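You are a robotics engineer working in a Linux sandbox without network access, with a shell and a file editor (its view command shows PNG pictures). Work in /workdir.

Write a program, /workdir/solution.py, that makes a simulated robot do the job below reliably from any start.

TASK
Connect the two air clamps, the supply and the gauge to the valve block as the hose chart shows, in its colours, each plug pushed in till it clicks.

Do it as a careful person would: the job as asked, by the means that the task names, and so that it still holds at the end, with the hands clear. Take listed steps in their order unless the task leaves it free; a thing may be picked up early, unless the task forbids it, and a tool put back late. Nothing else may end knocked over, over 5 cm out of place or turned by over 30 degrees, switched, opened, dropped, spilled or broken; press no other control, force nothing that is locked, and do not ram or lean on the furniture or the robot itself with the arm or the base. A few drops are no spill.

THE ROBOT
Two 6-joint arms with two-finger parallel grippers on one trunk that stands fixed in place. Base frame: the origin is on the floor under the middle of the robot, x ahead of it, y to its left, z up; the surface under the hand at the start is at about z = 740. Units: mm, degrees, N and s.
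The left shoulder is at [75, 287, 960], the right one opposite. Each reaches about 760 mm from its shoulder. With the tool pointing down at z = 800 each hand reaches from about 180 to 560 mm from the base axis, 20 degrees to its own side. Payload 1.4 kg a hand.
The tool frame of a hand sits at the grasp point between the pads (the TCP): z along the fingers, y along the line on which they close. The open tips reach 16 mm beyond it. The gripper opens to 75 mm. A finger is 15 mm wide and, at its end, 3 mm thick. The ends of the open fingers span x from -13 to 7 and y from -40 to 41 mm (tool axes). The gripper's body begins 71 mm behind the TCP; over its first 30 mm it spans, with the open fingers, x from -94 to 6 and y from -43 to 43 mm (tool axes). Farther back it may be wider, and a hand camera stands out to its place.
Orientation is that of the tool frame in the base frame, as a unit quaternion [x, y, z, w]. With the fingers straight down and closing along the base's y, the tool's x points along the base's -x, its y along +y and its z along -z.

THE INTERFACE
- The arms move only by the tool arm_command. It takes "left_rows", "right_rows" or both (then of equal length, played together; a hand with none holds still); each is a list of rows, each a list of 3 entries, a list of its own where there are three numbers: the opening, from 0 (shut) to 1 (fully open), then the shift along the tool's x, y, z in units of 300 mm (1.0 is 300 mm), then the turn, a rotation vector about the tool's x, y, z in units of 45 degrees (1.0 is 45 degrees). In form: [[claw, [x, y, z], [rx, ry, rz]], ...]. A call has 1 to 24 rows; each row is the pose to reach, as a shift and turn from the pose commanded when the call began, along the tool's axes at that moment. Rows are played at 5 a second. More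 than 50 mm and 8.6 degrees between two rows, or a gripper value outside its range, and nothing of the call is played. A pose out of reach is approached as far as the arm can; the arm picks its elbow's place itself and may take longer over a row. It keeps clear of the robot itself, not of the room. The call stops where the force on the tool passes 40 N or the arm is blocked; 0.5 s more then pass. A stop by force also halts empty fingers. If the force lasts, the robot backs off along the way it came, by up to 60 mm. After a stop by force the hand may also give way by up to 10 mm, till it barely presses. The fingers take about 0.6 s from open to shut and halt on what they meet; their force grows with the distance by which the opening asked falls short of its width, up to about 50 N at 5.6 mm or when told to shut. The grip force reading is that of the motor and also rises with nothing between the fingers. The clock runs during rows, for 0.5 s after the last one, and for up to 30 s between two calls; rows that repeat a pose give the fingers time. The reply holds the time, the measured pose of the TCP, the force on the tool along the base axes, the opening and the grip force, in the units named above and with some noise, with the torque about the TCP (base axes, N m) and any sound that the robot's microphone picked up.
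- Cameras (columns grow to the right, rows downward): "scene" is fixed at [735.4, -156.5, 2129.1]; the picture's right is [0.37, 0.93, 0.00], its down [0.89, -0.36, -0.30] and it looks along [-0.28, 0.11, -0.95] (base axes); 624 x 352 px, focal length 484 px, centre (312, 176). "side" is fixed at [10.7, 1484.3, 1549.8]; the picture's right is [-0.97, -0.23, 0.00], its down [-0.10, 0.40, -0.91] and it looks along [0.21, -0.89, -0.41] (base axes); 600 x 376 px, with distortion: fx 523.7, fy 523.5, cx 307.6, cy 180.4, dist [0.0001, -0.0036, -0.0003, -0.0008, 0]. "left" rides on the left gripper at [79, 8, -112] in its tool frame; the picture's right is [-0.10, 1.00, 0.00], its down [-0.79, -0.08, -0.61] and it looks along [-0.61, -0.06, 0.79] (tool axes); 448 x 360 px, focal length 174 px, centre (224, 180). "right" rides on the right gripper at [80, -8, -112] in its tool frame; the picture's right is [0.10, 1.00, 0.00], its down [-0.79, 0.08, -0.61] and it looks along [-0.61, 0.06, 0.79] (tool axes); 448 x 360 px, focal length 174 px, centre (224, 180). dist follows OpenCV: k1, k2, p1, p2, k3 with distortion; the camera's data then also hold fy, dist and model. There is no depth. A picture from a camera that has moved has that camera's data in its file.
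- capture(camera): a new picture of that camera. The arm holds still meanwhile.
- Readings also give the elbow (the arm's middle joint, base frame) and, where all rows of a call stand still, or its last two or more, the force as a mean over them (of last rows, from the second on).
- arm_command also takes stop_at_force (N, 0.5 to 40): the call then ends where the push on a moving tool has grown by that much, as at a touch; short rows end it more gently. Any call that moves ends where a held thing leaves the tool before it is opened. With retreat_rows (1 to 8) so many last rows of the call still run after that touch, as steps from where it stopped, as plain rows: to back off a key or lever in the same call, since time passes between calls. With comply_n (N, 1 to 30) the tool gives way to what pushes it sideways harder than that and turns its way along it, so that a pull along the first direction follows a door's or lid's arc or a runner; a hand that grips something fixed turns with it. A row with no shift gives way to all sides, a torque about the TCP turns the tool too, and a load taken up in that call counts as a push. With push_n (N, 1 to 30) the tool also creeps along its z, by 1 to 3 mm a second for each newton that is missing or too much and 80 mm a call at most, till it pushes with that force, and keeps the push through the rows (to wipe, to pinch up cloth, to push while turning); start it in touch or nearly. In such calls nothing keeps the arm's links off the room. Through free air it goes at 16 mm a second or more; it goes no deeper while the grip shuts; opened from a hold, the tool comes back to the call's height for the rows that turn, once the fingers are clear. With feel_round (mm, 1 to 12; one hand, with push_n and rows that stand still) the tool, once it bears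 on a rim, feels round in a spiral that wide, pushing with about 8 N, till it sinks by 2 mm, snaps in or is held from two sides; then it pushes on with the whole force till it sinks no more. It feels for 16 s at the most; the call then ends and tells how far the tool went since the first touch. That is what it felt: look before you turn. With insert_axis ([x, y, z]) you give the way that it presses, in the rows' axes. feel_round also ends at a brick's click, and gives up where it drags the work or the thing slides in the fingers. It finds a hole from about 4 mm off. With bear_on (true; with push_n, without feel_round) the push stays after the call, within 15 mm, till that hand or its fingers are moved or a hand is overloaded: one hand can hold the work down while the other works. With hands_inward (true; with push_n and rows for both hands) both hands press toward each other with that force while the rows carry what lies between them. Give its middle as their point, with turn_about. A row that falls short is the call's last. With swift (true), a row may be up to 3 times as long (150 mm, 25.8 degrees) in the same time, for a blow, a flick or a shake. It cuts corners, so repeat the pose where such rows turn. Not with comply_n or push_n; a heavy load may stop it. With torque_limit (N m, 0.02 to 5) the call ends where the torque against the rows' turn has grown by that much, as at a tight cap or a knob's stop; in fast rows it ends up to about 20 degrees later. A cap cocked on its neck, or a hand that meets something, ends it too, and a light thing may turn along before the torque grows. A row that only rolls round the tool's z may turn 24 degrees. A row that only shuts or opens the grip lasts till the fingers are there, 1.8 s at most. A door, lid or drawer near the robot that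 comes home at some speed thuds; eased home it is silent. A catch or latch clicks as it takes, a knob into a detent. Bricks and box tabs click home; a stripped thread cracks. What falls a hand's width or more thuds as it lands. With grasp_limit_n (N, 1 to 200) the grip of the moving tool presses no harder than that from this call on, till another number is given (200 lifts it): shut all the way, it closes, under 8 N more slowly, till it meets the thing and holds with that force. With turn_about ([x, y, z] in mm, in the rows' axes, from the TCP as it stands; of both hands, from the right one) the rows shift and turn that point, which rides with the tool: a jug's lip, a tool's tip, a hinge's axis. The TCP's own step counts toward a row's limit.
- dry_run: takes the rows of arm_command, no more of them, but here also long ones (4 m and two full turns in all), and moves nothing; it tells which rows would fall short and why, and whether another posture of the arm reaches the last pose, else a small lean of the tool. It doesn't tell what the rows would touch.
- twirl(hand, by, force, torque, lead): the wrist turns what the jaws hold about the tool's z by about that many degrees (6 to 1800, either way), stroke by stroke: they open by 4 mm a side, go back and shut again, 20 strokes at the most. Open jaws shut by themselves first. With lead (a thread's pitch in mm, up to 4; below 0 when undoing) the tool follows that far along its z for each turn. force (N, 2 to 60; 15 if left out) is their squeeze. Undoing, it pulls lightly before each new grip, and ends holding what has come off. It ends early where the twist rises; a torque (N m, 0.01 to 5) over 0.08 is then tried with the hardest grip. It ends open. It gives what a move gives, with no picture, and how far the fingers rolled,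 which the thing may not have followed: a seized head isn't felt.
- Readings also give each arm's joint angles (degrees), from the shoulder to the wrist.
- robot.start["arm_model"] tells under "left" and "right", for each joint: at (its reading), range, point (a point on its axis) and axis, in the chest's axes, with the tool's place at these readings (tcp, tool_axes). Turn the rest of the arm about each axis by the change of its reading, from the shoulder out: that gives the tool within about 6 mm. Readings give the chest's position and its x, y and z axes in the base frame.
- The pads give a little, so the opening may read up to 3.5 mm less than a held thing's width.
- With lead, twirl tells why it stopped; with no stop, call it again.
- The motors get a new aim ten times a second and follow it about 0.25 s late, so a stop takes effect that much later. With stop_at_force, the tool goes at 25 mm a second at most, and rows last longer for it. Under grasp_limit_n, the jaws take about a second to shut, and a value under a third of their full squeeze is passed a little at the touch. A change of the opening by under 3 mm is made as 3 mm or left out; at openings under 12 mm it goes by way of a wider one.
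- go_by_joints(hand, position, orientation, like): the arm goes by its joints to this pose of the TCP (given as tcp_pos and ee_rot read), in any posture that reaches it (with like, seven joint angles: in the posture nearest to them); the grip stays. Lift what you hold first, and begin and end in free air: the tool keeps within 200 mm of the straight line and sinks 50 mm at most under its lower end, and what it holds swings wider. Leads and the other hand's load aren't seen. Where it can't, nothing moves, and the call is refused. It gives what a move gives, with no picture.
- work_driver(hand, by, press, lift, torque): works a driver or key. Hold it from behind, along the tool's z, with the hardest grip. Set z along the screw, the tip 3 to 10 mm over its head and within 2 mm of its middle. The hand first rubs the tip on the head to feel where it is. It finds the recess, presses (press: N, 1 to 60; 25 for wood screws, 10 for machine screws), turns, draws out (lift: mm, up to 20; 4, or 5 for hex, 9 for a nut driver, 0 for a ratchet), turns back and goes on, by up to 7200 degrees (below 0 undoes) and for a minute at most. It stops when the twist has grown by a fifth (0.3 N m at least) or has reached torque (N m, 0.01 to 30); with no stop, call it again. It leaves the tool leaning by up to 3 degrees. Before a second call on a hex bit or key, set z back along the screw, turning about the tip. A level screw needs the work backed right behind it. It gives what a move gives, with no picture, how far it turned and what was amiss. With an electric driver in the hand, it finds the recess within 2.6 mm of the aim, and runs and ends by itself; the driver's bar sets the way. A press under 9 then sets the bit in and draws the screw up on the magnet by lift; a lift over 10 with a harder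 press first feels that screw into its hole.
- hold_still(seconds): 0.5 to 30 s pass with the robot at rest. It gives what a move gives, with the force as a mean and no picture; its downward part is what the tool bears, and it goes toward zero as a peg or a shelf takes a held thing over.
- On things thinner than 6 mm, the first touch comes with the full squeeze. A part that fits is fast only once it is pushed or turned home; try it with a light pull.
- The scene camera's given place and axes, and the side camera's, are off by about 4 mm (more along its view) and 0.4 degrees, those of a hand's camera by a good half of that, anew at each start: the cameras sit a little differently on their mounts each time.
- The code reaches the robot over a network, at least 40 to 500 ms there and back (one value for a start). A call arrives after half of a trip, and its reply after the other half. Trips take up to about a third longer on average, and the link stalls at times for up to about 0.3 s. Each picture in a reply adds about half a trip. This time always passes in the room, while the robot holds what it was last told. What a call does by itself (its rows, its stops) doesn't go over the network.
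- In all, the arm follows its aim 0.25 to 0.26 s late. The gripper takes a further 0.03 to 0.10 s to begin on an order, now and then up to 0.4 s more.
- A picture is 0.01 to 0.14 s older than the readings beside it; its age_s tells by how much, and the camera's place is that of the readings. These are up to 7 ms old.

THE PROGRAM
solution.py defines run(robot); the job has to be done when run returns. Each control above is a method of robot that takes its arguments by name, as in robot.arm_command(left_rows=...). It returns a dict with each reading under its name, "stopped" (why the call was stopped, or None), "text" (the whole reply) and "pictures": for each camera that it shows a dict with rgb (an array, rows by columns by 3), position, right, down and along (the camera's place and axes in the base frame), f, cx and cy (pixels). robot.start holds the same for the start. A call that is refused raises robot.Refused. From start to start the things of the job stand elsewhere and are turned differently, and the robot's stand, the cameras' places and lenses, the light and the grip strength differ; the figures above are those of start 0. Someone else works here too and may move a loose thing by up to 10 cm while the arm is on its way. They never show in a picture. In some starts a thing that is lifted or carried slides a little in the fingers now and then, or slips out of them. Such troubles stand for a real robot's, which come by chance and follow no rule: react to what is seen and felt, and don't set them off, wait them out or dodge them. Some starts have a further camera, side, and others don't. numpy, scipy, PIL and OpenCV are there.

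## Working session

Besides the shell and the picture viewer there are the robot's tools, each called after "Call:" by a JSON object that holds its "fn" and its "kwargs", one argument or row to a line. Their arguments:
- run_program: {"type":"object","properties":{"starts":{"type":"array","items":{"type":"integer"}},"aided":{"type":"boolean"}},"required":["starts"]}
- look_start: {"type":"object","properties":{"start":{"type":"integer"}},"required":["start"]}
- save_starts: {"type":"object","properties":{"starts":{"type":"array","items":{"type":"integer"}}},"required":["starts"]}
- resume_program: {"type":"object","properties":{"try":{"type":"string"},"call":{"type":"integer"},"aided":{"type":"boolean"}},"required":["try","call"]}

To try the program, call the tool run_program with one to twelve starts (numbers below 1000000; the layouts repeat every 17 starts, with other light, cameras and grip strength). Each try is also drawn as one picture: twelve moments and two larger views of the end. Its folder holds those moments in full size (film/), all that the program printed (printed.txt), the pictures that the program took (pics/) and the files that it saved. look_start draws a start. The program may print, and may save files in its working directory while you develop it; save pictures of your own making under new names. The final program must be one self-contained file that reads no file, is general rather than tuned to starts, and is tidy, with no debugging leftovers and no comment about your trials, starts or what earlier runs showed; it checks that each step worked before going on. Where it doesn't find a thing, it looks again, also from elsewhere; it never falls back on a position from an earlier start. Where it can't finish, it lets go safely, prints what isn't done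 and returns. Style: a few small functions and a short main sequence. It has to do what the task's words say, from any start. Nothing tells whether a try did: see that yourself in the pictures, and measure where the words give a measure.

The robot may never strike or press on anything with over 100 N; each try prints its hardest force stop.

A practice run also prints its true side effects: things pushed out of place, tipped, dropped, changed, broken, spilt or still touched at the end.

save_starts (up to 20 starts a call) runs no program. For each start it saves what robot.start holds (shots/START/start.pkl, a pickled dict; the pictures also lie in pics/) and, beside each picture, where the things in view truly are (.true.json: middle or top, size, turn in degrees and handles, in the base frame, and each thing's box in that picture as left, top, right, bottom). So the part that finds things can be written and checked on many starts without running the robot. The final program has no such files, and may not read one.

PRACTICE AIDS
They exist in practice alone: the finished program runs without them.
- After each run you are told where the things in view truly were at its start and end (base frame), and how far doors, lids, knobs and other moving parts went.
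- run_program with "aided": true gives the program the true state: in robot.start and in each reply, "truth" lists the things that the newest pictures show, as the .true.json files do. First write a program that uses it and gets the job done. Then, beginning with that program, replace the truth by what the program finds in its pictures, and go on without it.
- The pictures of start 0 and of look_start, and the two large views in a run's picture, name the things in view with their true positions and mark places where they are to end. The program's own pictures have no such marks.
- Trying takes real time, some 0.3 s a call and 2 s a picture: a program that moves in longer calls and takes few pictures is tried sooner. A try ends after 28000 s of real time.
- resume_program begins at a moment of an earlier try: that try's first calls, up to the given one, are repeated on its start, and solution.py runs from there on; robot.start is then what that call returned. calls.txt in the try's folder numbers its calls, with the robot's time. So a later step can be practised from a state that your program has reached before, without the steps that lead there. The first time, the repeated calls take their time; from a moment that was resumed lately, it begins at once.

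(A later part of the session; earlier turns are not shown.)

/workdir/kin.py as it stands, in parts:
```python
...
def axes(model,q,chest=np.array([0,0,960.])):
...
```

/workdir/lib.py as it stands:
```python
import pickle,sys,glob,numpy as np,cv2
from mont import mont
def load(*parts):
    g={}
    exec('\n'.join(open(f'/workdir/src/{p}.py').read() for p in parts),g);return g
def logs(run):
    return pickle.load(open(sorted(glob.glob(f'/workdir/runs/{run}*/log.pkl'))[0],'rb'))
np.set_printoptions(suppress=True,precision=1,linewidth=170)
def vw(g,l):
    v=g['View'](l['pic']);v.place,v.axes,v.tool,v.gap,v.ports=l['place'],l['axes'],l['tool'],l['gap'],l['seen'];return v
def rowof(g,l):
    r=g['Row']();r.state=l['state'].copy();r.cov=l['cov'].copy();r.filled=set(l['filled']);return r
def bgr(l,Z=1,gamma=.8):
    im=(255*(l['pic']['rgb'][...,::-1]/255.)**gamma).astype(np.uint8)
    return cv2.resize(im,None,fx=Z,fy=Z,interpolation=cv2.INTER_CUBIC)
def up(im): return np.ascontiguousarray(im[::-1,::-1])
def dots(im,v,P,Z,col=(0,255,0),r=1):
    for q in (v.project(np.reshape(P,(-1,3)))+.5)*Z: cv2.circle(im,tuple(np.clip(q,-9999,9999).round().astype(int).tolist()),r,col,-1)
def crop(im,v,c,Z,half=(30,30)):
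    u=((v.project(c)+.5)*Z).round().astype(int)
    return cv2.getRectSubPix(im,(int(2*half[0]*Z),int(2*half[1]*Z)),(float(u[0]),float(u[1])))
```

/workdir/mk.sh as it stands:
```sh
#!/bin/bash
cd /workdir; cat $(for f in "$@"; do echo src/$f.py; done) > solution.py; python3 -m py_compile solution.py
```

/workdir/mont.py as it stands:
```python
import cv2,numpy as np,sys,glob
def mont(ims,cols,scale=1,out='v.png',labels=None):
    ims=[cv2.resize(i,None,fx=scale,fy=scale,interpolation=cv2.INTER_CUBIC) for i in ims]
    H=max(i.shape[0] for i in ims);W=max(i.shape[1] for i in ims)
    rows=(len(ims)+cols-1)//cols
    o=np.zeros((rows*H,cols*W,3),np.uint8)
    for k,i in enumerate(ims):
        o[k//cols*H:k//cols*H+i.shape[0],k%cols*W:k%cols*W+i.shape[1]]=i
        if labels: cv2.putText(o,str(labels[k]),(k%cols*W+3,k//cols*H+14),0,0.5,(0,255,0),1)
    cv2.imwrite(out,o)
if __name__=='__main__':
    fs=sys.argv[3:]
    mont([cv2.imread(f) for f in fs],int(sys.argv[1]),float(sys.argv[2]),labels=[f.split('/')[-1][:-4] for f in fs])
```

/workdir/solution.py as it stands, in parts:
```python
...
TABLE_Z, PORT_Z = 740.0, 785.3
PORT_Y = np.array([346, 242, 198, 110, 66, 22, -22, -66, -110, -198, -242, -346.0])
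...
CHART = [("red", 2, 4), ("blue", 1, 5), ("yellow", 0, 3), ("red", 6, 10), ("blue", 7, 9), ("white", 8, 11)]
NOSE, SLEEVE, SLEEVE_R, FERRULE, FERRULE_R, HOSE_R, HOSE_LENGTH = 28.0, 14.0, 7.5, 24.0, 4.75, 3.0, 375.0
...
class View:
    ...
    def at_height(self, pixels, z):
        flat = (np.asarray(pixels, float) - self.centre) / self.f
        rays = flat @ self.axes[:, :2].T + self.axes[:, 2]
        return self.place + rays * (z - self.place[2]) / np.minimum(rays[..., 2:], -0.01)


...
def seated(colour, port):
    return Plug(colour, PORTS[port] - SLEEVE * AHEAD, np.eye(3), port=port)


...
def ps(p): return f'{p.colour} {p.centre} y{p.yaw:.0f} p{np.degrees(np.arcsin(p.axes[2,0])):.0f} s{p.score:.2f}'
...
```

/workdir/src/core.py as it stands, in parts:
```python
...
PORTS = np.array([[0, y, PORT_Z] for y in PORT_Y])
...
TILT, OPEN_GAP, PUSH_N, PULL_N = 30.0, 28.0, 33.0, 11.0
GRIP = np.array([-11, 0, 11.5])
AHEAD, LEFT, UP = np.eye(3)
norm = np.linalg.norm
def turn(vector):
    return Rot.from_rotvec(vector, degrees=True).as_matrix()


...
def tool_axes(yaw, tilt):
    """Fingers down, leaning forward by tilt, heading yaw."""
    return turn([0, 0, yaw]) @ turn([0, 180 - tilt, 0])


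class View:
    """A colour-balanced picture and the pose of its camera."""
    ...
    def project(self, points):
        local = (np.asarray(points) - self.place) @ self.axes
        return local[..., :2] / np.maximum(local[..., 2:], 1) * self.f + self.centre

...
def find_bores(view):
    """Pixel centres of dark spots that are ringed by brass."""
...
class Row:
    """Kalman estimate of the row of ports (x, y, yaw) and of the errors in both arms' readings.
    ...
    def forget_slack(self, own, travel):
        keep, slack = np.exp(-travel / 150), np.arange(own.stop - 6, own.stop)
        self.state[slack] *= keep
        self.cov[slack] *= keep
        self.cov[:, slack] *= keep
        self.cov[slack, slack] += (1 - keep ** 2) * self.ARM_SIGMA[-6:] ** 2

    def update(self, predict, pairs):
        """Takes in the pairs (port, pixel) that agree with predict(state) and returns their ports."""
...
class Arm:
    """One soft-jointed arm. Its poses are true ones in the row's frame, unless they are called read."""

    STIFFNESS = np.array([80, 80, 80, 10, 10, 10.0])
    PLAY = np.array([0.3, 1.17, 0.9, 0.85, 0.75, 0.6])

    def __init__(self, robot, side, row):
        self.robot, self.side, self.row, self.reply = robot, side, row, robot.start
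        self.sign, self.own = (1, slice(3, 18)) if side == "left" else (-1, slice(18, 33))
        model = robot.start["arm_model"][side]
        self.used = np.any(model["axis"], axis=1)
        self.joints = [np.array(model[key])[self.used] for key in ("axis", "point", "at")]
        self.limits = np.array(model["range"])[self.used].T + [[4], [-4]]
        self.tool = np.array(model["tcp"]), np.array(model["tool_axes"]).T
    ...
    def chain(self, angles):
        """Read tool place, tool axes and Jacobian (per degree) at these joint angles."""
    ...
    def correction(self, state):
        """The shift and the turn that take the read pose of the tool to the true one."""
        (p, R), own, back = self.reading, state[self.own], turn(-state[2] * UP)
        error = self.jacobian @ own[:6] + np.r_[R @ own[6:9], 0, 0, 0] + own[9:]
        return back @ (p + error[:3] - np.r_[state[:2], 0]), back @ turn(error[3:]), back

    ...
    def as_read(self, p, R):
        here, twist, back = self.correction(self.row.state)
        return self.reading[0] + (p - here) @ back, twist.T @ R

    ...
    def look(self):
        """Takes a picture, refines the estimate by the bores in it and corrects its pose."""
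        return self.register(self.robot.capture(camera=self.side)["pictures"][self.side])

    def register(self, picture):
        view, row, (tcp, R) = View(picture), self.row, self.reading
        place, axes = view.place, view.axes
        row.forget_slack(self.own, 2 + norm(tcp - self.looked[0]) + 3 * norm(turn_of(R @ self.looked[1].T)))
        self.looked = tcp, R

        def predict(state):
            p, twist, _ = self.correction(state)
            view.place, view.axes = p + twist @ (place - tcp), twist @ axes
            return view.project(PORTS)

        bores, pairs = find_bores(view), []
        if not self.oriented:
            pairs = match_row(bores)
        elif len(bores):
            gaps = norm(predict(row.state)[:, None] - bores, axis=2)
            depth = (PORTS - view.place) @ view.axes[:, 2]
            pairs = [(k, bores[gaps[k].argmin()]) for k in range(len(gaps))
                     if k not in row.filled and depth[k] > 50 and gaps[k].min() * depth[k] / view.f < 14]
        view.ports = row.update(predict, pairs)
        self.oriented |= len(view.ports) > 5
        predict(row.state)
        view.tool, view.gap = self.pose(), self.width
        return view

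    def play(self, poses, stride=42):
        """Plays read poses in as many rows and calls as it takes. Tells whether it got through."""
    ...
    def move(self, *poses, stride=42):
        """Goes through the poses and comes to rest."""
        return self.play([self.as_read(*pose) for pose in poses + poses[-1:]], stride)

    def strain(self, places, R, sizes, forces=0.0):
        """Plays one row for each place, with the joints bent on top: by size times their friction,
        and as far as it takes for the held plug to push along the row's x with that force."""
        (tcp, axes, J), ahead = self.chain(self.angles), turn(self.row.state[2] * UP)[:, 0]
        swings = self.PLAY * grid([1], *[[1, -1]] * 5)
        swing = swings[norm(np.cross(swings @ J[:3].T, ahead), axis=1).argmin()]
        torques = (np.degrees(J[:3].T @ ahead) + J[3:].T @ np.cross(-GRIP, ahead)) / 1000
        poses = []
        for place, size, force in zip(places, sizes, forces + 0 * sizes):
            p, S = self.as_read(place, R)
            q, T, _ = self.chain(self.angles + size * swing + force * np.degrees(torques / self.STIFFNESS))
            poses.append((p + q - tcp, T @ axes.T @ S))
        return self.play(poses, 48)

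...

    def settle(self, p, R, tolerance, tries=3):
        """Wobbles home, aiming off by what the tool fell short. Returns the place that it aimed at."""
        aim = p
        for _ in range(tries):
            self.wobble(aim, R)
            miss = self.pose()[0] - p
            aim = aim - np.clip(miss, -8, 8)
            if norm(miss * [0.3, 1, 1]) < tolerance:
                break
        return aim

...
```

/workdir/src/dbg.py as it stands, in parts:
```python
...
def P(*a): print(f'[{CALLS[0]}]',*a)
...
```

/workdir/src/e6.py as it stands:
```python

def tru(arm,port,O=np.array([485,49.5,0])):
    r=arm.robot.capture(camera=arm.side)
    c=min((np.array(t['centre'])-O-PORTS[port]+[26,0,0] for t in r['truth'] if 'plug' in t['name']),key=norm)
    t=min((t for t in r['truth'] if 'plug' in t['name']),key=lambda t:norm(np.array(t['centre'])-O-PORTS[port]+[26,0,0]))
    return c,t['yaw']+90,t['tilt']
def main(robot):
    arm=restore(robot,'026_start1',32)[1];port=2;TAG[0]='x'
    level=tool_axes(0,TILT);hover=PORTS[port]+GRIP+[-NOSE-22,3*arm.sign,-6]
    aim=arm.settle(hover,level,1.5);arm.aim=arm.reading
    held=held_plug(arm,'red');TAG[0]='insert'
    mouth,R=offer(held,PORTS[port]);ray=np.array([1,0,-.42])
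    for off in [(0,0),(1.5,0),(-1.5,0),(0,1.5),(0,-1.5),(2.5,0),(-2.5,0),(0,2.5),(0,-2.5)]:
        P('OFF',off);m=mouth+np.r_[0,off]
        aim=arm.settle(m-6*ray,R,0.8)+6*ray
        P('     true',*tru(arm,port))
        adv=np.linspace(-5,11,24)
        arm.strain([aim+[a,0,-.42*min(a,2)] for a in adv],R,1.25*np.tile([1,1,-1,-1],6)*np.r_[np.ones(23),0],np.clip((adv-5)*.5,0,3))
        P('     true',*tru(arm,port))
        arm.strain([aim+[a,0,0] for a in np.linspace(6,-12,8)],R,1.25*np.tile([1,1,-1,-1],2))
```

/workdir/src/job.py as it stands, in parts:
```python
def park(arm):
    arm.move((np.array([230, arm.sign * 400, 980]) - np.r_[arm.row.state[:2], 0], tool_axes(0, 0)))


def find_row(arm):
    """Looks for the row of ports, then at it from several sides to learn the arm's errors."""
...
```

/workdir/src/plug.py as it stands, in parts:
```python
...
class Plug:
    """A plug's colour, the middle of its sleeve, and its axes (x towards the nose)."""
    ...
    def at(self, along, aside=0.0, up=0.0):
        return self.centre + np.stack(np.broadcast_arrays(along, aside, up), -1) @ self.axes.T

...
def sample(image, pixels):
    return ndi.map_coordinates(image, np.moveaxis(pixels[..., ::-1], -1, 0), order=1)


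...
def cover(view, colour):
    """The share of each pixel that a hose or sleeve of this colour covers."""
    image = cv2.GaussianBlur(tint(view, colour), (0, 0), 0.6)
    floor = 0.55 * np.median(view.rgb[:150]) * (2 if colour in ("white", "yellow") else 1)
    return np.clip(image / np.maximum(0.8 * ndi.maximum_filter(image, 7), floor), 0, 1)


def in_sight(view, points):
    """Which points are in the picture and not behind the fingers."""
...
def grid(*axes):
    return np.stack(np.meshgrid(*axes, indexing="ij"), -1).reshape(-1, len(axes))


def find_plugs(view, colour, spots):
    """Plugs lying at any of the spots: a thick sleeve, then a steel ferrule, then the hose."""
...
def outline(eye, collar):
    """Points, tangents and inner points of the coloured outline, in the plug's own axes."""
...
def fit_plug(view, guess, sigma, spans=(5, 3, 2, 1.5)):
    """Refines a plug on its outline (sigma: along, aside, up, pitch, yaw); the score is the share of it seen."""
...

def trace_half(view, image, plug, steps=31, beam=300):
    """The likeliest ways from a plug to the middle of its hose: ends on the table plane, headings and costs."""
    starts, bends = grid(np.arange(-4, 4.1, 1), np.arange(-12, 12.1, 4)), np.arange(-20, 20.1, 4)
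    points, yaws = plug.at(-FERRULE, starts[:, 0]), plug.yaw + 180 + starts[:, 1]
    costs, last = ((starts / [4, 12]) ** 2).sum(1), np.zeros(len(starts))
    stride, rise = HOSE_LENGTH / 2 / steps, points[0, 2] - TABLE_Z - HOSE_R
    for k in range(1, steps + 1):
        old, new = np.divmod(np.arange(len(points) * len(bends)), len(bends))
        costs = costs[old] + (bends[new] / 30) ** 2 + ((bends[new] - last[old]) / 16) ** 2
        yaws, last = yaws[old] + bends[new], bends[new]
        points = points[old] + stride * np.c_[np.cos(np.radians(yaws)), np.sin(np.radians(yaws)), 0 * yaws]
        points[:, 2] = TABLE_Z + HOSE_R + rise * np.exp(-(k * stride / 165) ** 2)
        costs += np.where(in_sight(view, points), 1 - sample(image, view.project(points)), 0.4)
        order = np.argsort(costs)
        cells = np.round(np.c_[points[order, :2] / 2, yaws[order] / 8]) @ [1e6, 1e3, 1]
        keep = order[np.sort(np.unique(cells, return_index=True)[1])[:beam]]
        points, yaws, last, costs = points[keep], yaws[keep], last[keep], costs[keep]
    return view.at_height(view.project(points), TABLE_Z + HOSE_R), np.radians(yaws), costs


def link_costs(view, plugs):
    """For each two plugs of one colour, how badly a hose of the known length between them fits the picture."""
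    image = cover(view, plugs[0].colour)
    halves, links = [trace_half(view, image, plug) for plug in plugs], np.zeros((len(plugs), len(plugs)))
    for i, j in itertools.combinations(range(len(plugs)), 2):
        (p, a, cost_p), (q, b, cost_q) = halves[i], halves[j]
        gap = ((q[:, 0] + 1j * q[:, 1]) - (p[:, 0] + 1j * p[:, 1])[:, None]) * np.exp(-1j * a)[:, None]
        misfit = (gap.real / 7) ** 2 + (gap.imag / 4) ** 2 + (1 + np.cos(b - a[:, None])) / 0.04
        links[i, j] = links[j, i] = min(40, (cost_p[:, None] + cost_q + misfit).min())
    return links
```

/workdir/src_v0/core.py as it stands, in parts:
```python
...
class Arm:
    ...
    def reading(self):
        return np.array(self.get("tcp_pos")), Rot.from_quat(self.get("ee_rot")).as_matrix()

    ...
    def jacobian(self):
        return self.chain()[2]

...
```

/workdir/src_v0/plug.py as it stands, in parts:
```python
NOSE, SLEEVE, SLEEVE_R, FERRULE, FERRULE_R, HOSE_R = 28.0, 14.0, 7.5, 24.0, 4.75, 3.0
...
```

```bash
cd /workdir && head -32 runs/028_start1/printed.txt
```

```text
[35]   held (array([ 11.3,  -2.6, -11.8]), array([ 0.0, -1.3, -0.7])) w 13.5 ports [0, 1, 2, 3, 4, 5, 6, 7] pic 0
[35] OFF (0, 0)
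[36]    str 0 [-6.0  0.0  2.5] -> [-7.2  1.3  2.4] [-0.1  0.0 -0.1]
[37]    str 0 [-4.8 -1.3  2.6] -> [-5.1  0.6  2.7] [ 0.1  0.0  0.2]
[38]      true [-7.0  2.5  3.7] 1.0 90
[39]    str 3.0 [11.4 -1.9 -0.9] -> [ 7.6  0.2 -0.9] [ 0.1  0.1  0.3]
[40]      true [ 5.0  0.5 -0.3] 1.0 90
[41]    str 0 [-11.6  -1.9  -0.1] -> [-16.3   1.7  -0.1] [-0.3  1.1  0.3]
[41] OFF (1.5, 0)
[42]    str 0 [-6.0  1.5  2.5] -> [-5.4  2.1  3.0] [-0.1 -0.2 -0.1]
[43]      true [-7.0  2.5  3.7] 0.0 90
[44]    str 3.0 [10.4  0.9 -1.3] -> [ 7.3  0.7 -0.9] [-0.2 -0.1  0.0]
[45]      true [ 4.0  0.5 -0.3] 0.0 90
[46]    str 0 [-12.6   0.9  -0.4] -> [-14.7   2.9   0.6] [-0.3  0.5  0.5]
[46] OFF (-1.5, 0)
[47]    str 0 [-6.0 -1.5  2.5] -> [-5.7  1.0  2.3] [ 0.1  0.0  0.3]
[48]    str 0 [-6.3 -4.0  2.7] -> [-6.6 -2.0  2.8] [ 0.2  0.1 -0.0]
[49]      true [-8.0  0.5  3.7] 1.0 90
[50]    str 3.0 [11.4 -3.5 -0.9] -> [ 4.4 -2.0 -2.5] [ 0.3  1.0  0.1]
[51]      true [ 1.0 -1.5 -2.3] 0.0 89
[52]    str 0 [-11.6  -3.5  -0.1] -> [-14.3  -0.1   1.1] [ 0.0  0.5  0.3]
[52] OFF (0, 1.5)
[53]    str 0 [-6.0  0.0  4.0] -> [-6.4  1.2  4.0] [-0.0 -0.1  0.2]
[54]    str 0 [-5.6 -1.2  4.1] -> [-5.1  0.8  4.4] [ 0.0 -0.1  0.1]
[55]    str 0 [-6.5 -2.0  3.7] -> [-6.2  0.2  4.2] [ 0.3 -0.1  0.1]
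[56]      true [-8.0  2.5  4.7] 1.0 90
[57]    str 3.0 [10.7 -2.3  0.2] -> [ 7.0  0.1 -0.4] [ 0.1  0.1  0.3]
[58]      true [ 4.0  0.5 -0.3] 1.0 90
[59]    str 0 [-12.3  -2.3   1.0] -> [-15.4   1.3   2.0] [-0.1  0.6  0.3]
[59] OFF (0, -1.5)
[60]    str 0 [-6.0  0.0  1.0] -> [-6.0  1.2  1.3] [-0.0  0.0  0.2]
[61]    str 0 [-6.0 -1.2  0.7] -> [-6.8  0.3  0.7] [ 0.2  0.0  0.1]
```

```bash
cd /workdir && cat > src/e7.py <<'E'

def main(robot):
    row=Row();arms=[Arm(robot,s,row) for s in('right','left')]
    park(arms[0]);arm=arms[1];find_row(arm)
    level=tool_axes(0,TILT)
    arm.move((np.array([-65,154,795.]),level));arm.look();arm.look()
    J=arm.jacobian.copy();p0,R0=arm.aim
    def go(qs): arm.play([(p0+(J@q)[:3],turn((J@q)[3:])@R0) for q in qs])
    def res():
        pic=robot.capture(camera=arm.side)['pictures'][arm.side];v=View(pic);p,tw,_=arm.correction(row.state)
        v.place,v.axes=p+tw@(v.place-arm.reading[0]),tw@v.axes
        B=find_bores(v);pr=v.project(PORTS);d=B[None]-pr[:,None];k=norm(d,axis=2).argmin(1);d=d[np.arange(12),k]
        return ' '.join(f'{i}:{d[i][0]:5.2f},{d[i][1]:5.2f}' for i in (1,2,3,4,6) if norm(d[i])<5)
    for j in range(6):
        e=np.eye(6)[j]*Arm.PLAY[j]
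        for s in (1,-1):
            go([e*s*k for k in (3,5,5,3,1.5,0,0)]);P(j+1,s,res(),arm.angles)
        if j in(0,4):
            go([e*-1.3]*3);P(j+1,'torque reversed',res(),arm.angles)
E
./mk.sh core plug job dbg e7
```

```text
(no output)
```

Call:
{"fn": "run_program", "kwargs": {
  "starts": [1,2]
}}

```text
start 1: the program ran to its end; ended at 49 s after 40 calls; force stops 0; side effects: none; picture: runs/029_start1/film.png
truly, at the start (base frame, mm): yellow clamp hose middle [247.0, 288.0, 744.0]; yellow hose plug middle [354.0, 349.0, 747.0], turned -83.0 degrees; yellow hose plug middle [365.0, 254.0, 747.0], turned -83.0 degrees; blue clamp hose middle [327.0, 181.0, 744.0]; blue hose plug middle [442.0, 223.0, 747.0], turned -93.0 degrees; blue hose plug middle [437.0, 127.0, 747.0], turned -93.0 degrees; red clamp hose middle [262.0, 101.0, 746.0]; red hose plug middle [369.0, 163.0, 748.0], turned -81.0 degrees; red hose plug middle [379.0, 66.0, 747.0], turned -84.0 degrees; red clamp hose middle [249.0, 36.0, 746.0]; red hose plug middle [352.0, 102.0, 747.0], turned -79.0 degrees; red hose plug middle [368.0, 9.0, 747.0], turned -81.0 degrees; blue clamp hose middle [313.0, -124.0, 746.0]; blue hose plug middle [429.0, -99.0, 747.0], turned -102.0 degrees; blue hose plug middle [421.0, -179.0, 747.0], turned -95.0 degrees; white clamp hose middle [305.0, -174.0, 744.0]
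truly, at the end (base frame, mm): yellow clamp hose middle [247.0, 288.0, 744.0]; yellow hose plug middle [365.0, 254.0, 747.0], turned -83.0 degrees; blue clamp hose middle [327.0, 181.0, 744.0]; blue hose plug middle [442.0, 223.0, 747.0], turned -93.0 degrees; blue hose plug middle [437.0, 127.0, 747.0], turned -93.0 degrees; red clamp hose middle [262.0, 101.0, 746.0]; red hose plug middle [369.0, 163.0, 748.0], turned -81.0 degrees; red hose plug middle [379.0, 66.0, 747.0], turned -84.0 degrees; red clamp hose middle [249.0, 36.0, 746.0]; red hose plug middle [352.0, 102.0, 747.0], turned -79.0 degrees; red hose plug middle [368.0, 9.0, 747.0], turned -81.0 degrees; blue clamp hose middle [313.0, -124.0, 746.0]; blue hose plug middle [429.0, -99.0, 747.0], turned -102.0 degrees; blue hose plug middle [421.0, -179.0, 747.0], turned -95.0 degrees; white clamp hose middle [305.0, -174.0, 744.0]; white hose plug middle [427.0, -149.0, 747.0], turned -99.0 degrees
[14] 1 1 1: 2.92,-0.50 2: 2.65,-0.33 4: 2.66,-0.19 6: 3.31,-0.01 [ 18.9  18.2 130.7  -3.1  99.9  16.5]
[16] 1 -1 1: 0.39, 0.12 2: 0.18, 0.10 4: 0.03, 0.13 6: 0.47,-0.08 [ 18.4  18.2 130.8  -3.1 100.0  16.6]
[18] 1 torque reversed 1: 1.52,-0.19 2: 1.25,-0.13 4: 1.11,-0.11 6: 1.57,-0.30 [ 18.2  18.2 130.9  -3.1 100.0  16.5]
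[20] 2 1 1: 0.78, 1.22 4: 0.15, 1.34 6: 0.36, 1.14 [ 18.4  20.3 130.9  -3.2 100.0  16.6]
[22] 2 -1 1: 0.52,-0.18 2: 0.25,-0.11 4:-0.04,-0.21 6: 0.19,-0.22 [ 18.4  18.0 131.2  -3.6 100.0  16.5]
[24] 3 1 1: 0.87, 0.32 4: 0.44, 0.26 6: 0.72, 0.24 [ 18.4  18.8 131.9  -3.6 100.0  16.5]
[26] 3 -1 1: 0.97, 0.20 2: 0.62, 0.27 4: 0.50, 0.36 6: 0.75, 0.29 [ 18.3  18.8 130.7  -3.6  99.9  16.5]
[28] 4 1 1: 1.23, 0.33 4: 0.80, 0.54 6: 1.16, 0.34 [ 18.3  18.8 130.8  -2.4  99.9  16.5]
[30] 4 -1 1: 0.90,-0.03 2: 0.63, 0.09 4: 0.30, 0.08 6: 0.59, 0.03 [ 18.4  18.8 130.9  -5.0 100.0  16.5]
[32] 5 1 1: 0.46,-0.03 2: 0.29, 0.08 4: 0.14, 0.11 6: 0.32, 0.08 [ 18.4  18.8 130.9  -4.5 100.3  16.5]
[34] 5 -1 1: 1.62, 0.33 2: 1.21, 0.38 4: 0.88, 0.40 6: 1.29, 0.22 [ 18.4  18.8 131.0  -4.5  98.9  16.5]
[36] 5 torque reversed 1: 0.83, 0.25 2: 0.48, 0.29 4: 0.07, 0.32 6: 0.29, 0.18 [ 18.4  18.8 131.0  -4.5  98.9  16.5]
[38] 6 1 1: 1.22, 0.37 2: 0.82, 0.30 4: 0.43, 0.16 6: 0.74, 0.00 [ 18.4  18.8 131.0  -4.5  99.3  16.9]
[40] 6 -1 1: 1.38, 0.36 2: 1.04, 0.42 4: 0.78, 0.45 6: 1.22, 0.26 [ 18.5  18.8 131.0  -4.4  99.3  15.5]
FILLED [] cpu 6

start 2: the program ran to its end; ended at 63 s after 40 calls; force stops 0; side effects: none; picture: runs/029_start2/film.png
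truly, at the start (base frame, mm): yellow clamp hose middle [321.0, 307.0, 746.0]; yellow hose plug middle [386.0, 410.0, 747.0], turned -55.0 degrees; yellow hose plug middle [439.0, 336.0, 747.0], turned -52.0 degrees; blue clamp hose middle [260.0, 247.0, 744.0]; blue hose plug middle [381.0, 251.0, 748.0], turned -112.0 degrees; blue hose plug middle [349.0, 160.0, 747.0], turned -112.0 degrees; red clamp hose middle [257.0, -43.0, 746.0]; red hose plug middle [360.0, 15.0, 747.0], turned -83.0 degrees; red hose plug middle [376.0, -66.0, 748.0], turned -80.0 degrees; red clamp hose middle [337.0, -81.0, 744.0]; red hose plug middle [449.0, -30.0, 747.0], turned -89.0 degrees; red hose plug middle [451.0, -126.0, 747.0], turned -89.0 degrees; blue clamp hose middle [275.0, -258.0, 744.0]; blue hose plug middle [348.0, -159.0, 747.0], turned -60.0 degrees; blue hose plug middle [397.0, -242.0, 747.0], turned -60.0 degrees; white clamp hose middle [317.0, -392.0, 744.0]
truly, at the end (base frame, mm): yellow clamp hose middle [321.0, 307.0, 746.0]; yellow hose plug middle [386.0, 410.0, 747.0], turned -55.0 degrees; yellow hose plug middle [439.0, 336.0, 747.0], turned -52.0 degrees; blue clamp hose middle [260.0, 247.0, 744.0]; blue hose plug middle [381.0, 251.0, 748.0], turned -112.0 degrees; blue hose plug middle [349.0, 160.0, 747.0], turned -112.0 degrees; red clamp hose middle [257.0, -43.0, 746.0]; red hose plug middle [360.0, 15.0, 747.0], turned -83.0 degrees; red hose plug middle [376.0, -66.0, 748.0], turned -80.0 degrees; red clamp hose middle [337.0, -81.0, 744.0]; red hose plug middle [449.0, -30.0, 747.0], turned -89.0 degrees; red hose plug middle [451.0, -126.0, 747.0], turned -89.0 degrees; blue clamp hose middle [275.0, -258.0, 744.0]; blue hose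 plug middle [348.0, -159.0, 747.0], turned -60.0 degrees; blue hose plug middle [397.0, -242.0, 747.0], turned -60.0 degrees; white clamp hose middle [317.0, -392.0, 744.0]
[14] 1 1 1: 2.67, 0.18 2: 2.41, 0.18 4: 2.55, 0.35 6: 3.30, 0.32 [  26.3   22.0  124.6    1.5  102.0   23.1]
[16] 1 -1 1: 0.15, 0.08 2:-0.21, 0.01 4:-0.31,-0.12 6:-0.20,-0.20 [  25.5   22.0  124.7    1.5  102.0   23.1]
[18] 1 torque reversed 1: 0.72, 0.05 2: 0.37, 0.18 4: 0.28, 0.13 6: 0.58, 0.12 [  25.4   22.0  124.7    1.5  102.0   23.1]
[20] 2 1 1: 0.42, 1.55 4: 0.21, 1.55 6: 0.42, 1.60 [  25.5   24.2  124.8    1.3  101.6   23.0]
[22] 2 -1 1: 0.31, 0.07 2:-0.01, 0.26 4:-0.02, 0.05 6: 0.10,-0.03 [  25.5   21.9  124.9    1.2  101.7   23.0]
[24] 3 1 1: 0.41, 0.57 4: 0.07, 0.44 6: 0.43, 0.24 [  25.6   22.4  126.3    1.0  101.7   23.0]
[26] 3 -1 1: 0.53, 0.48 2: 0.35, 0.47 4: 0.09, 0.49 6: 0.26, 0.35 [  25.6   22.4  125.0    1.0  101.7   23.0]
[28] 4 1 1: 0.25, 0.64 2: 0.23, 0.61 4: 0.06, 0.56 6: 0.30, 0.45 [  25.7   22.4  125.0    1.7  101.7   23.0]
[30] 4 -1 1: 0.60, 0.33 2: 0.18, 0.40 4: 0.11, 0.27 6: 0.24, 0.17 [  25.7   22.4  125.0    0.4  101.7   23.0]
[32] 5 1 1: 0.31, 0.38 2: 0.16, 0.39 4:-0.04, 0.45 6: 0.17, 0.56 [  25.7   22.5  125.0    0.4  102.1   23.0]
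[34] 5 -1 1: 0.94, 0.61 2: 0.73, 0.65 4: 0.63, 0.43 6: 0.92, 0.32 [  25.7   22.5  125.1    0.4  100.5   23.0]
[36] 5 torque reversed 1: 0.82, 0.57 2: 0.68, 0.68 4: 0.58, 0.51 6: 0.86, 0.57 [  25.6   22.5  125.1    0.4  100.5   23.0]
[38] 6 1 1: 1.01, 0.59 2: 0.82, 0.45 4: 0.84, 0.30 6: 1.17, 0.12 [  25.6   22.5  125.1    0.5  100.7   23.3]
[40] 6 -1 1: 1.13, 0.47 2: 0.83, 0.48 4: 0.80, 0.37 6: 1.15, 0.31 [  25.7   22.5  125.1    0.5  100.8   22.2]
FILLED [] cpu 6
```

```bash
cd /workdir
python3 - <<'E'
s=open('src/core.py').read()
s=s.replace("    PLAY = np.array([0.3, 1.17, 0.9, 0.85, 0.75, 0.6])\n","    WIDE, NARROW = np.array([[0.72, 1.8, 1.45, 1.35, 1.3, 1.0], [0.2, 0.85, 0.6, 0.6, 0.5, 0.4]])\n")
a=s.index('    def strain(');b=s.index('    def settle(')
s=s[:a]+'''    def strain(self, places, R, swings, forces=0.0):
        """Plays one row for each place and comes to rest. On top, the joints swing to and fro to loosen their
        friction (1 is wide, 0 narrow) and bend as far as it takes for the held plug to push ahead with that force."""
        (tcp, axes, J), ahead = self.chain(self.angles), turn(self.row.state[2] * UP)[:, 0]
        signs = grid([1], *[[1, -1]] * 5)
        signs = signs[norm(np.cross(signs * self.WIDE @ J[:3].T, ahead), axis=1).argmin()]
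        give = np.degrees(np.degrees(J[:3].T @ ahead) + J[3:].T @ np.cross(-GRIP, ahead)) / self.STIFFNESS / 1000
        rows, poses = np.arange(len(places)), []
        sides = (-1) ** (rows // 2) * (rows < rows[-1])
        for place, side, swing, force in zip(places, *np.broadcast_arrays(sides, swings, forces)):
            p, S = self.as_read(place, R)
            q, T, _ = self.chain(self.angles + side * signs * (self.NARROW + swing * (self.WIDE - self.NARROW)) + force * give)
            poses.append((p + q - tcp, T @ axes.T @ S))
        return self.play(poses, 49)

    def wobble(self, p, R):
        """Goes to a pose with a dying wobble, which leaves no joint held off it by friction."""
        return self.strain([p] * 19, R, 1 - np.arange(19) // 2 / 8)

'''+s[b:]
s=s.replace("row.forget_slack(self.own, 2 + ","row.forget_slack(self.own, 20 + ")
open('src/core.py','w').write(s)
s=open('src/e6.py').read()
s=s[:s.index("    for off in")]+'''    aim=arm.settle(mouth-6*ray,R,0.8)+6*ray
    P('     true',*tru(arm,port))
    adv=np.linspace(-5,11,24)
    arm.strain([aim+[a,0,-.42*min(a,2)] for a in adv],R,.6,np.clip((adv-5)*.5,0,3))
    P('     true',*tru(arm,port))
    aim=aim+[0,0,-.8]
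    for F in (10,14,17,20,23,26,29,32):
        f=F*np.interp(np.arange(23),[-1,7,13,21],[0,1,1,0])
        arm.strain([aim+[12,0,0]]*23,R,.6,f)
        P('     true',*tru(arm,port))
'''
open('src/e8.py','w').write(s)
E
./mk.sh core plug job dbg e8
```

```text
(no output)
```

Call:
{"fn": "resume_program", "kwargs": {
  "try": "026_start1",
  "call": 32,
  "aided": true
}}

```text
start 1: the program ran to its end; ended at 114 s after 24 calls; force stops 0; side effects: wj hose red a is still touched; picture: runs/030_start1/film.png
truly, at the start (base frame, mm): yellow clamp hose middle [247.0, 288.0, 744.0]; yellow hose plug middle [354.0, 349.0, 747.0], turned -83.0 degrees; yellow hose plug middle [365.0, 254.0, 747.0], turned -83.0 degrees; blue clamp hose middle [327.0, 181.0, 744.0]; blue hose plug middle [442.0, 223.0, 747.0], turned -93.0 degrees; blue hose plug middle [437.0, 127.0, 747.0], turned -93.0 degrees; red clamp hose middle [262.0, 101.0, 746.0]; red hose plug middle [369.0, 163.0, 748.0], turned -81.0 degrees; red hose plug middle [379.0, 66.0, 747.0], turned -84.0 degrees; red clamp hose middle [249.0, 36.0, 746.0]; red hose plug middle [352.0, 102.0, 747.0], turned -79.0 degrees; red hose plug middle [368.0, 9.0, 747.0], turned -81.0 degrees; blue clamp hose middle [313.0, -124.0, 746.0]; blue hose plug middle [429.0, -99.0, 747.0], turned -102.0 degrees; blue hose plug middle [421.0, -179.0, 747.0], turned -95.0 degrees; white clamp hose middle [305.0, -174.0, 744.0]
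truly, at the end (base frame, mm): yellow clamp hose middle [247.0, 288.0, 744.0]; yellow hose plug middle [354.0, 349.0, 747.0], turned -83.0 degrees; yellow hose plug middle [365.0, 254.0, 747.0], turned -83.0 degrees; blue clamp hose middle [331.0, 187.0, 744.0]; blue hose plug middle [446.0, 223.0, 748.0], turned -97.0 degrees; blue hose plug middle [441.0, 126.0, 748.0], turned -97.0 degrees; red clamp hose middle [333.0, 186.0, 761.0]; red hose plug middle [474.0, 248.0, 786.0], turned -90.0 degrees; red hose plug middle [392.0, 61.0, 748.0], turned -123.0 degrees; red clamp hose middle [262.0, 84.0, 747.0]; red hose plug middle [380.0, 112.0, 748.0], turned -104.0 degrees; red hose plug middle [364.0, 9.0, 748.0], turned -103.0 degrees; blue clamp hose middle [313.0, -124.0, 746.0]; blue hose plug middle [429.0, -99.0, 747.0], turned -102.0 degrees; blue hose plug middle [421.0, -179.0, 747.0], turned -95.0 degrees; white clamp hose middle [305.0, -174.0, 744.0]
[35]   held (array([ 11.7,  -2.7, -12.0]), array([-0.0, -1.5, -0.3])) w 13.5 ports [0, 1, 2, 3, 4, 5, 6, 7] pic 0
[36]    str 0 [-6.0  0.0  2.5] -> [-4.9  0.9  3.7] [ 0.0 -0.3  0.1]
[37]    str 0 [-7.1 -0.9  1.3] -> [-6.4 -0.0  2.2] [ 0.0  0.1  0.2]
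[38]      true [-9.0  1.5  3.7] 0.0 90
[39]    str 3.0 [10.3 -0.9 -1.8] -> [ 7.5  0.5 -0.9] [ 0.1 -0.1  0.2]
[40]      true [ 4.0  0.5 -0.3] 0.0 90
[41]    str 10.0 [11.3 -0.9 -1.7] -> [11.5 -0.4 -1.1] [ 0.1  0.1  0.1]
[42]      true [ 9.0  0.5 -0.3] 0.0 90
[43]    str 14.0 [11.3 -0.9 -1.7] -> [12.1 -0.6 -1.2] [-0.0 -0.0  0.1]
[44]      true [10.0  0.5 -0.3] 0.0 90
[45]    str 17.0 [11.3 -0.9 -1.7] -> [12.2 -0.6 -1.3] [-0.0 -0.2  0.1]
[46]      true [10.0  0.5 -0.3] 0.0 90
[47]    str 20.0 [11.3 -0.9 -1.7] -> [12.0 -0.1 -1.3] [ 0.1 -0.3  0.2]
[48]      true [10.0  0.5 -0.3] 0.0 90
[49]    str 23.0 [11.3 -0.9 -1.7] -> [12.7  0.2 -1.3] [-0.1 -0.4  0.3]
[50]      true [10.0  0.5 -0.3] 0.0 90
[51]    ! ['stopped in row 10 (left hand): the arm was blocked; the commanded pose is now the measured']
[51]    str 26.0 [11.3 -0.9 -1.7] -> [14.1  0.7 -0.6] [-0.1 -0.9  0.3]
[52]      true [11.0  0.5 -0.3] 0.0 90
[53]    ! ['heard: snap', 'stopped in row 10 (left hand): the arm was blocked; the commanded pose is now the measured']
[53]    str 29.0 [11.3 -0.9 -1.7] -> [ 20.1   0.6   1.8] [-0.2 -2.8  0.5]
[54]      true [ 15.0   0.5   0.7] 0.0 89
[55]    ! ['stopped in row 10 (left hand): the arm was blocked; the commanded pose is now the measured']
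[55]    str 32.0 [11.3 -0.9 -1.7] -> [ 19.3   0.4   1.7] [-0.2 -3.3  0.4]
[56]      true [ 15.0   0.5   0.7] 0.0 88
FILLED [] cpu 1
```

```bash
cd /workdir
cat > t5.py <<'E'
from lib import *
g=load('core','plug','job');globals().update({k:v for k,v in g.items() if not k.startswith('__')})
L=logs('026');ims=[];Z=7
for i,c in ((187,'white'),(189,'white'),(86,'white'),(75,'blue'),(76,'blue'),(20,'red'),(28,'yellow'),(48,'yellow')):
    l=L[i];v=vw(g,l);p,R=v.tool;axes=R@tool_axes(0,TILT).T
    if l['tag']=='pick':
        pl=max(find_plugs(v,c,np.array([-82,-292,747.5])+grid(*[np.arange(-18,19,1.5)]*2,[0])),key=lambda p:p.score);pl=fit_plug(v,pl,np.array([6,3,4,4,6]),(5,3,2,1.5,1.5))
    else:
        gs=[Plug(c,p-axes@(GRIP+s),axes) for s in([0,0,0],[6,0,0],[-6,0,0])]
        f=[fit_plug(v,q,np.array([4,2,2,8,1.5])) for q in gs];pl=max(f,key=lambda p:p.score)
        print(i,[((q.centre-p)@axes,round(q.score,2)) for q in f])
    im=bgr(l,Z);pts=outline((v.place-pl.centre)@pl.axes,c!='white')[0]
    raw=up(crop(im,v,pl.centre,Z,(20,30)))
    dots(im,v,pl.centre+pts@pl.axes.T,Z,r=2);ims+=[raw,up(crop(im,v,pl.centre,Z,(20,30)))]
mont(ims,6)
E
python3 t5.py
```

```text
187 [(array([ 11.4,   1. , -14.5]), np.float64(0.85)), (array([  9.9,   0.9, -13.8]), np.float64(0.87)), (array([ 13.3,   1.2, -15.4]), np.float64(0.89))]
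189 [(array([ 11.5,   1.2, -14.3]), np.float64(0.87)), (array([ 10.3,   1.1, -13.8]), np.float64(0.85)), (array([ 13.5,   1.4, -15.3]), np.float64(0.96))]
75 [(array([ 16.2,   1.6, -11.1]), np.float64(0.91)), (array([ 14.3,   1.4, -10.3]), np.float64(0.91)), (array([ 17.7,   1.7, -11.7]), np.float64(0.91))]
76 [(array([ 13.6,   1.2, -10.1]), np.float64(0.96)), (array([11.6,  1.1, -9.3]), np.float64(1.0)), (array([ 15.6,   1.3, -11. ]), np.float64(1.0))]
20 [(array([ 12.8,  -3.1, -12.8]), np.float64(0.94)), (array([ 11.4,  -3. , -12.1]), np.float64(0.94)), (array([ 13.7,  -3.2, -13.2]), np.float64(0.96))]
28 [(array([ 12.7,  -3.2, -11.6]), np.float64(1.0)), (array([ 11.4,  -3.1, -11. ]), np.float64(1.0)), (array([ 13.9,  -3.3, -12.1]), np.float64(0.98))]
48 [(array([  7.4,  -2.8, -11.8]), np.float64(1.0)), (array([  6.5,  -2.7, -11.4]), np.float64(1.0)), (array([  8.2,  -2.8, -12.1]), np.float64(1.0))]
```

View /workdir/v.png

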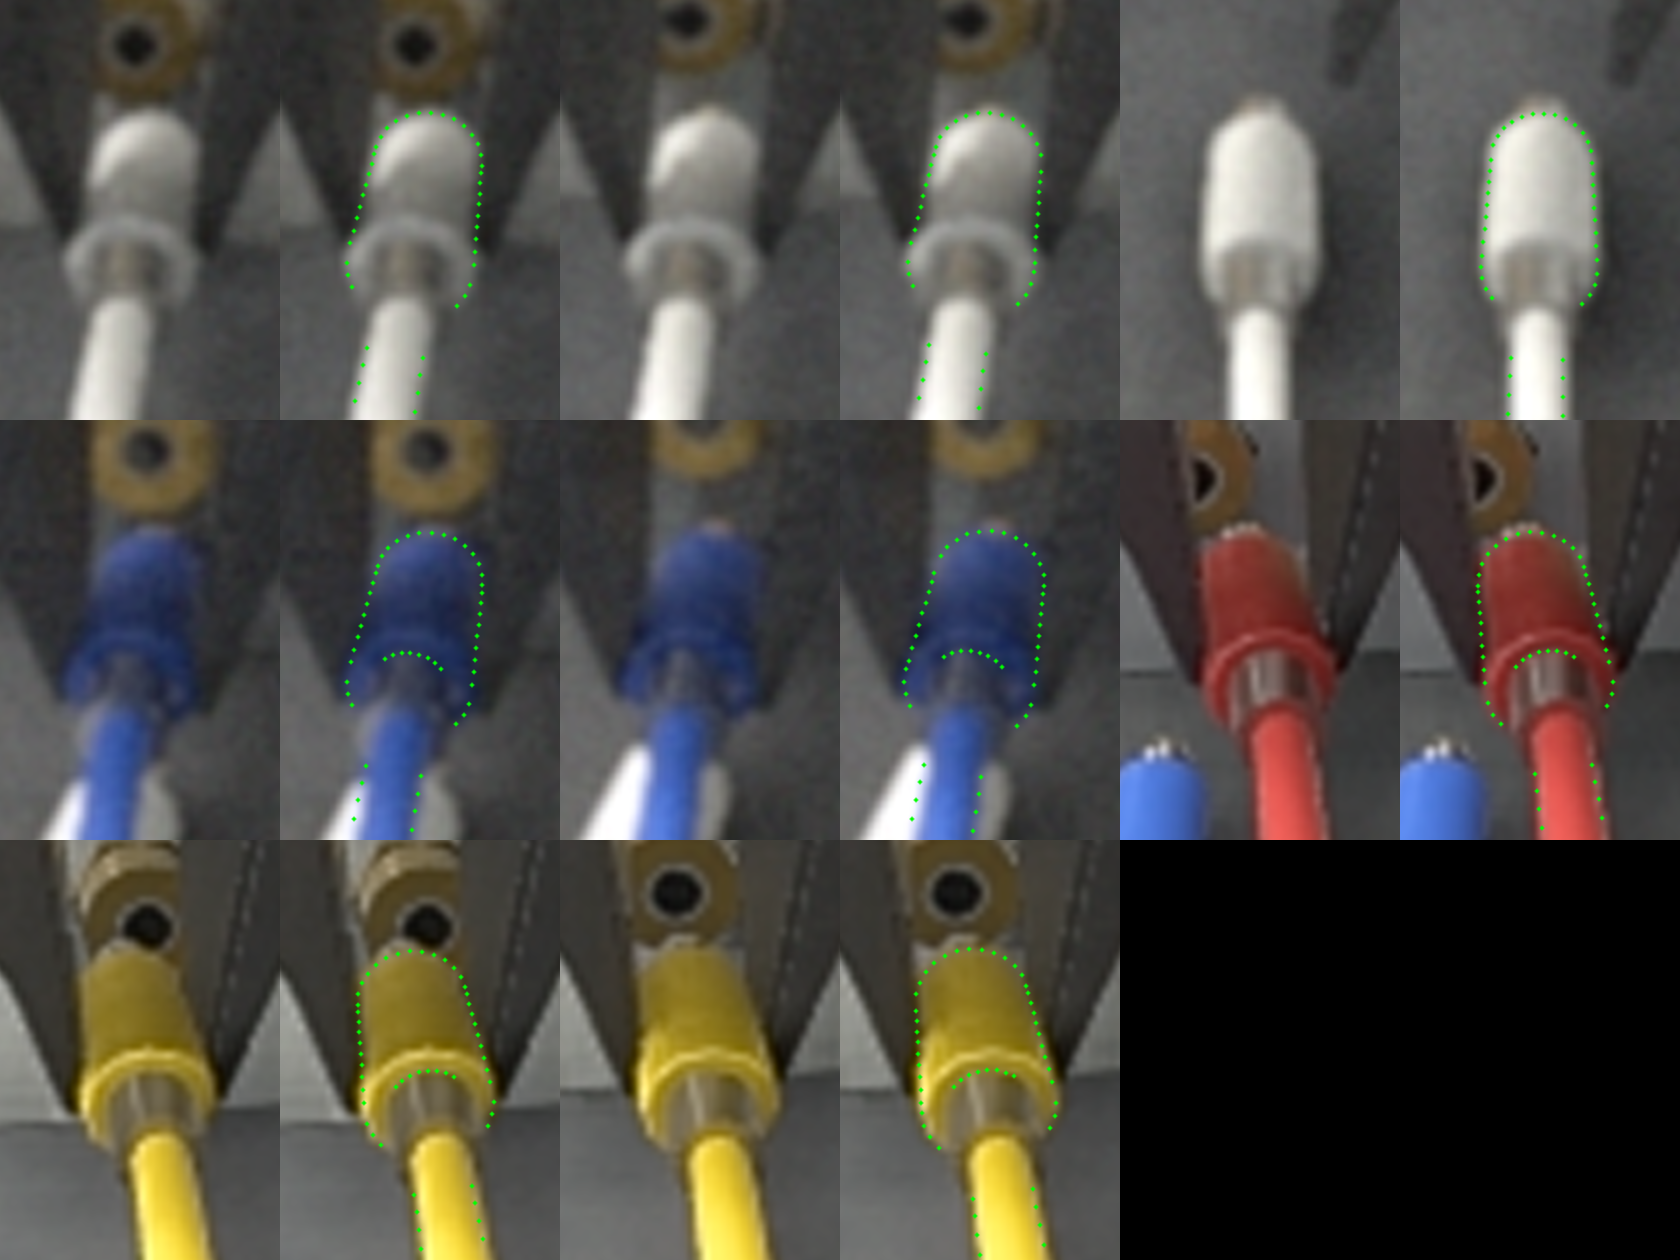

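```bash
cd /workdir && grep -l -i "snap" runs/*/calls.txt runs/*/printed.txt; sed -n '36,42p' runs/026_start1/calls.txt | cut -c1-200; grep -n "text" runs/023*/solution.py | cut -c1-220; tail -20 runs/023*/printed.txt | cut -c1-200
python3 - <<'E'
s=open('/workdir/src/plug.py').read()
a=s.index('def trace_half(')
s=s[:a]+'''def trace_half(view, image, plug, steps=31, beam=300):
    """The likeliest ways from a plug to the middle of its hose, best first: paths, last headings and costs."""
    starts, bends = grid(np.arange(-4, 4.1, 1), np.arange(-12, 12.1, 4)), np.arange(-20, 20.1, 4)
    paths, yaws = plug.at(-FERRULE, starts[:, :1]), plug.yaw + 180 + starts[:, 1]
    costs, last = ((starts / [4, 12]) ** 2).sum(1), np.zeros(len(starts))
    stride, rise = HOSE_LENGTH / 2 / steps, paths[0, 0, 2] - TABLE_Z - HOSE_R
    for k in range(1, steps + 1):
        old, new = np.divmod(np.arange(len(paths) * len(bends)), len(bends))
        costs = costs[old] + (bends[new] / 30) ** 2 + ((bends[new] - last[old]) / 16) ** 2
        yaws, last = yaws[old] + bends[new], bends[new]
        points = paths[old, -1] + stride * np.c_[np.cos(np.radians(yaws)), np.sin(np.radians(yaws)), 0 * yaws]
        points[:, 2] = TABLE_Z + HOSE_R + rise * np.exp(-(k * stride / 165) ** 2)
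        costs += np.where(in_sight(view, points), 1 - sample(image, view.project(points)), 0.4)
        order = np.argsort(costs)
        cells = np.round(np.c_[points[order, :2] / 2, yaws[order] / 8]) @ [1e6, 1e3, 1]
        keep = order[np.sort(np.unique(cells, return_index=True)[1])[:beam]]
        paths = np.concatenate([paths[old[keep]], points[keep, None]], 1)
        yaws, last, costs = yaws[keep], last[keep], costs[keep]
    return paths, np.radians(yaws), costs


def link_costs(view, plugs):
    """For each two plugs of one colour, how badly a hose of the known length between them fits the picture."""
    image, halves, links = cover(view, plugs[0].colour), [], np.zeros((len(plugs), len(plugs)))
    for plug in plugs:
        paths, yaws, costs = trace_half(view, image, plug)
        halves.append((view.at_height(view.project(paths[:, -1]), TABLE_Z + HOSE_R) @ [1, 1j, 0], yaws, costs))
    for i, j in itertools.combinations(range(len(plugs)), 2):
        (p, a, cost_p), (q, b, cost_q) = halves[i], halves[j]
        gap = (q - p[:, None]) * np.exp(-1j * a)[:, None]
        misfit = (gap.real / 7) ** 2 + (gap.imag / 4) ** 2 + (1 + np.cos(b - a[:, None])) / 0.04
        links[i, j] = links[j, i] = min(40, (cost_p[:, None] + cost_q + misfit).min())
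    return links
'''
open('/workdir/src/plug.py','w').write(s)
E
cat > t6.py <<'E'
from lib import *
g=load('core','plug','job');globals().update({k:v for k,v in g.items() if not k.startswith('__')})
L=logs('026');ims=[];Z=2
col={p:c for c,*ps in CHART for p in ps};mate={a:b for c,*ps in CHART for a,b in (ps,ps[::-1])}
far=[i for i,l in enumerate(L) if l['tag']=='survey' and l['tool'][0][2]>920]
for i in (far[1],far[6],far[11],far[17]):
    l=L[i];v=vw(g,l);im=bgr(l,Z)
    for k in l['filled']:
        p,_,c=trace_half(v,cover(v,col[k]),seated(col[k],k));dots(im,v,p[0],Z,r=2);print(i,k,c[0])
        a=(PORT_Y[mate[k]]-PORT_Y[k])/2;b=np.sqrt(2*119.4**2-a*a);t=np.linspace(0,np.pi/2,20)
        dots(im,v,np.c_[-38-b*np.sin(t),PORT_Y[k]+a*(1-np.cos(t)),p[0][np.linspace(0,31,20).astype(int),2]],Z,(255,0,255))
    ims.append(up(im))
mont(ims,2)
for i,l in enumerate(L):
    v=vw(g,l);B=find_bores(v)
    if len(B) and l['filled']:
        d=norm(v.project(PORTS)[:,None]-B,axis=2).min(1);f=[(k,round(d[k],1)) for k in l['filled'] if d[k]<4]
        if f: print(i,l['tag'],f)
E
python3 t6.py | tr '\n' ';' | sed 's/np.float64//g'
```

```text
runs/026_start1/printed.txt
runs/030_start1/printed.txt
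36 62.2 s arm_command
37 65.1 s arm_command
38 68.0 s arm_command
39 70.7 s arm_command
40 73.4 s arm_command
41 74.5 s arm_command
42 77.4 s arm_command
361:    x=[l for l in a.reply['text'].split('\n') if not l.startswith(('left','right','clock','chest','stop'))]
362:    if x: print('   ',x,[k for k in a.reply if not k.startswith(('left','right','clock','chest','stop','text','pict'))])
26 107.0 [ 0.7  0.1  0.4] [-0.0 -0.0  0.2] [-2.4 -0.4  0.6] 13.3 
[[470.0, 192.0, 785.0]]
30 110.4 [ 5.3  1.0  2.4] [-0.2 -1.0  0.6] [ 0.6 -1.8 -1.6] 13.3 stopped in row 14 (left hand): the arm was blocked; the commanded pose is now the measured one
[[472.0, 192.0, 786.0]]
[[472.0, 192.0, 785.0]]
[[472.0, 192.0, 785.0]]
 122.4 [ 440.5  160.8  803.5] [ 6.2 -9.4 70.0] [ 0.1 -1.1  0.2] 0.0 
 123.8 [ 444.3  175.2  820.6] [ 0.0 -3.3 76.6] [-1.7 -2.7  1.2] 0.0 
14 2 4.179784692525865;57 0 7.063485705057779;57 1 1.9385779029793209;57 2 7.429302506844201;57 4 3.4986584031581893;83 0 12.16170448064804;83 1 1.776888665358225;83 2 3.6894519278738236;83 4 8.186171508895026;83 7 2.5375775312052826;83 9 3.3259024132622628;108 0 12.03508260846138;108 1 2.555444438987308;108 2 3.850854241053263;108 4 15.005278203752304;108 7 2.3871491256025097;108 9 4.870314547485774;108 10 4.740515656471253;81 pick [(4, (0.1))];82 held_plug [(4, (0.1))];98 pick [(4, (0.1))];111 pick [(4, (0.2))];112 pick [(4, (0.1))];113 pick [(4, (0.2))];114 held_plug [(4, (0.2))];115 held_plug [(4, (0.3))];116 held_plug [(4, (0.0))];117 held_plug [(4, (0.1))];119 survey [(4, (0.7))];124 survey [(4, (0.6))];135 survey [(4, (0.1))];141 survey [(4, (0.1))];145 held_plug [(4, (0.1))];155 survey [(4, (0.1))];159 survey [(4, (0.2))];163 held_plug [(4, (0.2))];164 held_plug [(4, (0.1))];165 held_plug [(4, (0.1))];194 pick [(4, (0.1))];198 pick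 [(4, (0.2))];212 pick [(4, (0.1))];
```

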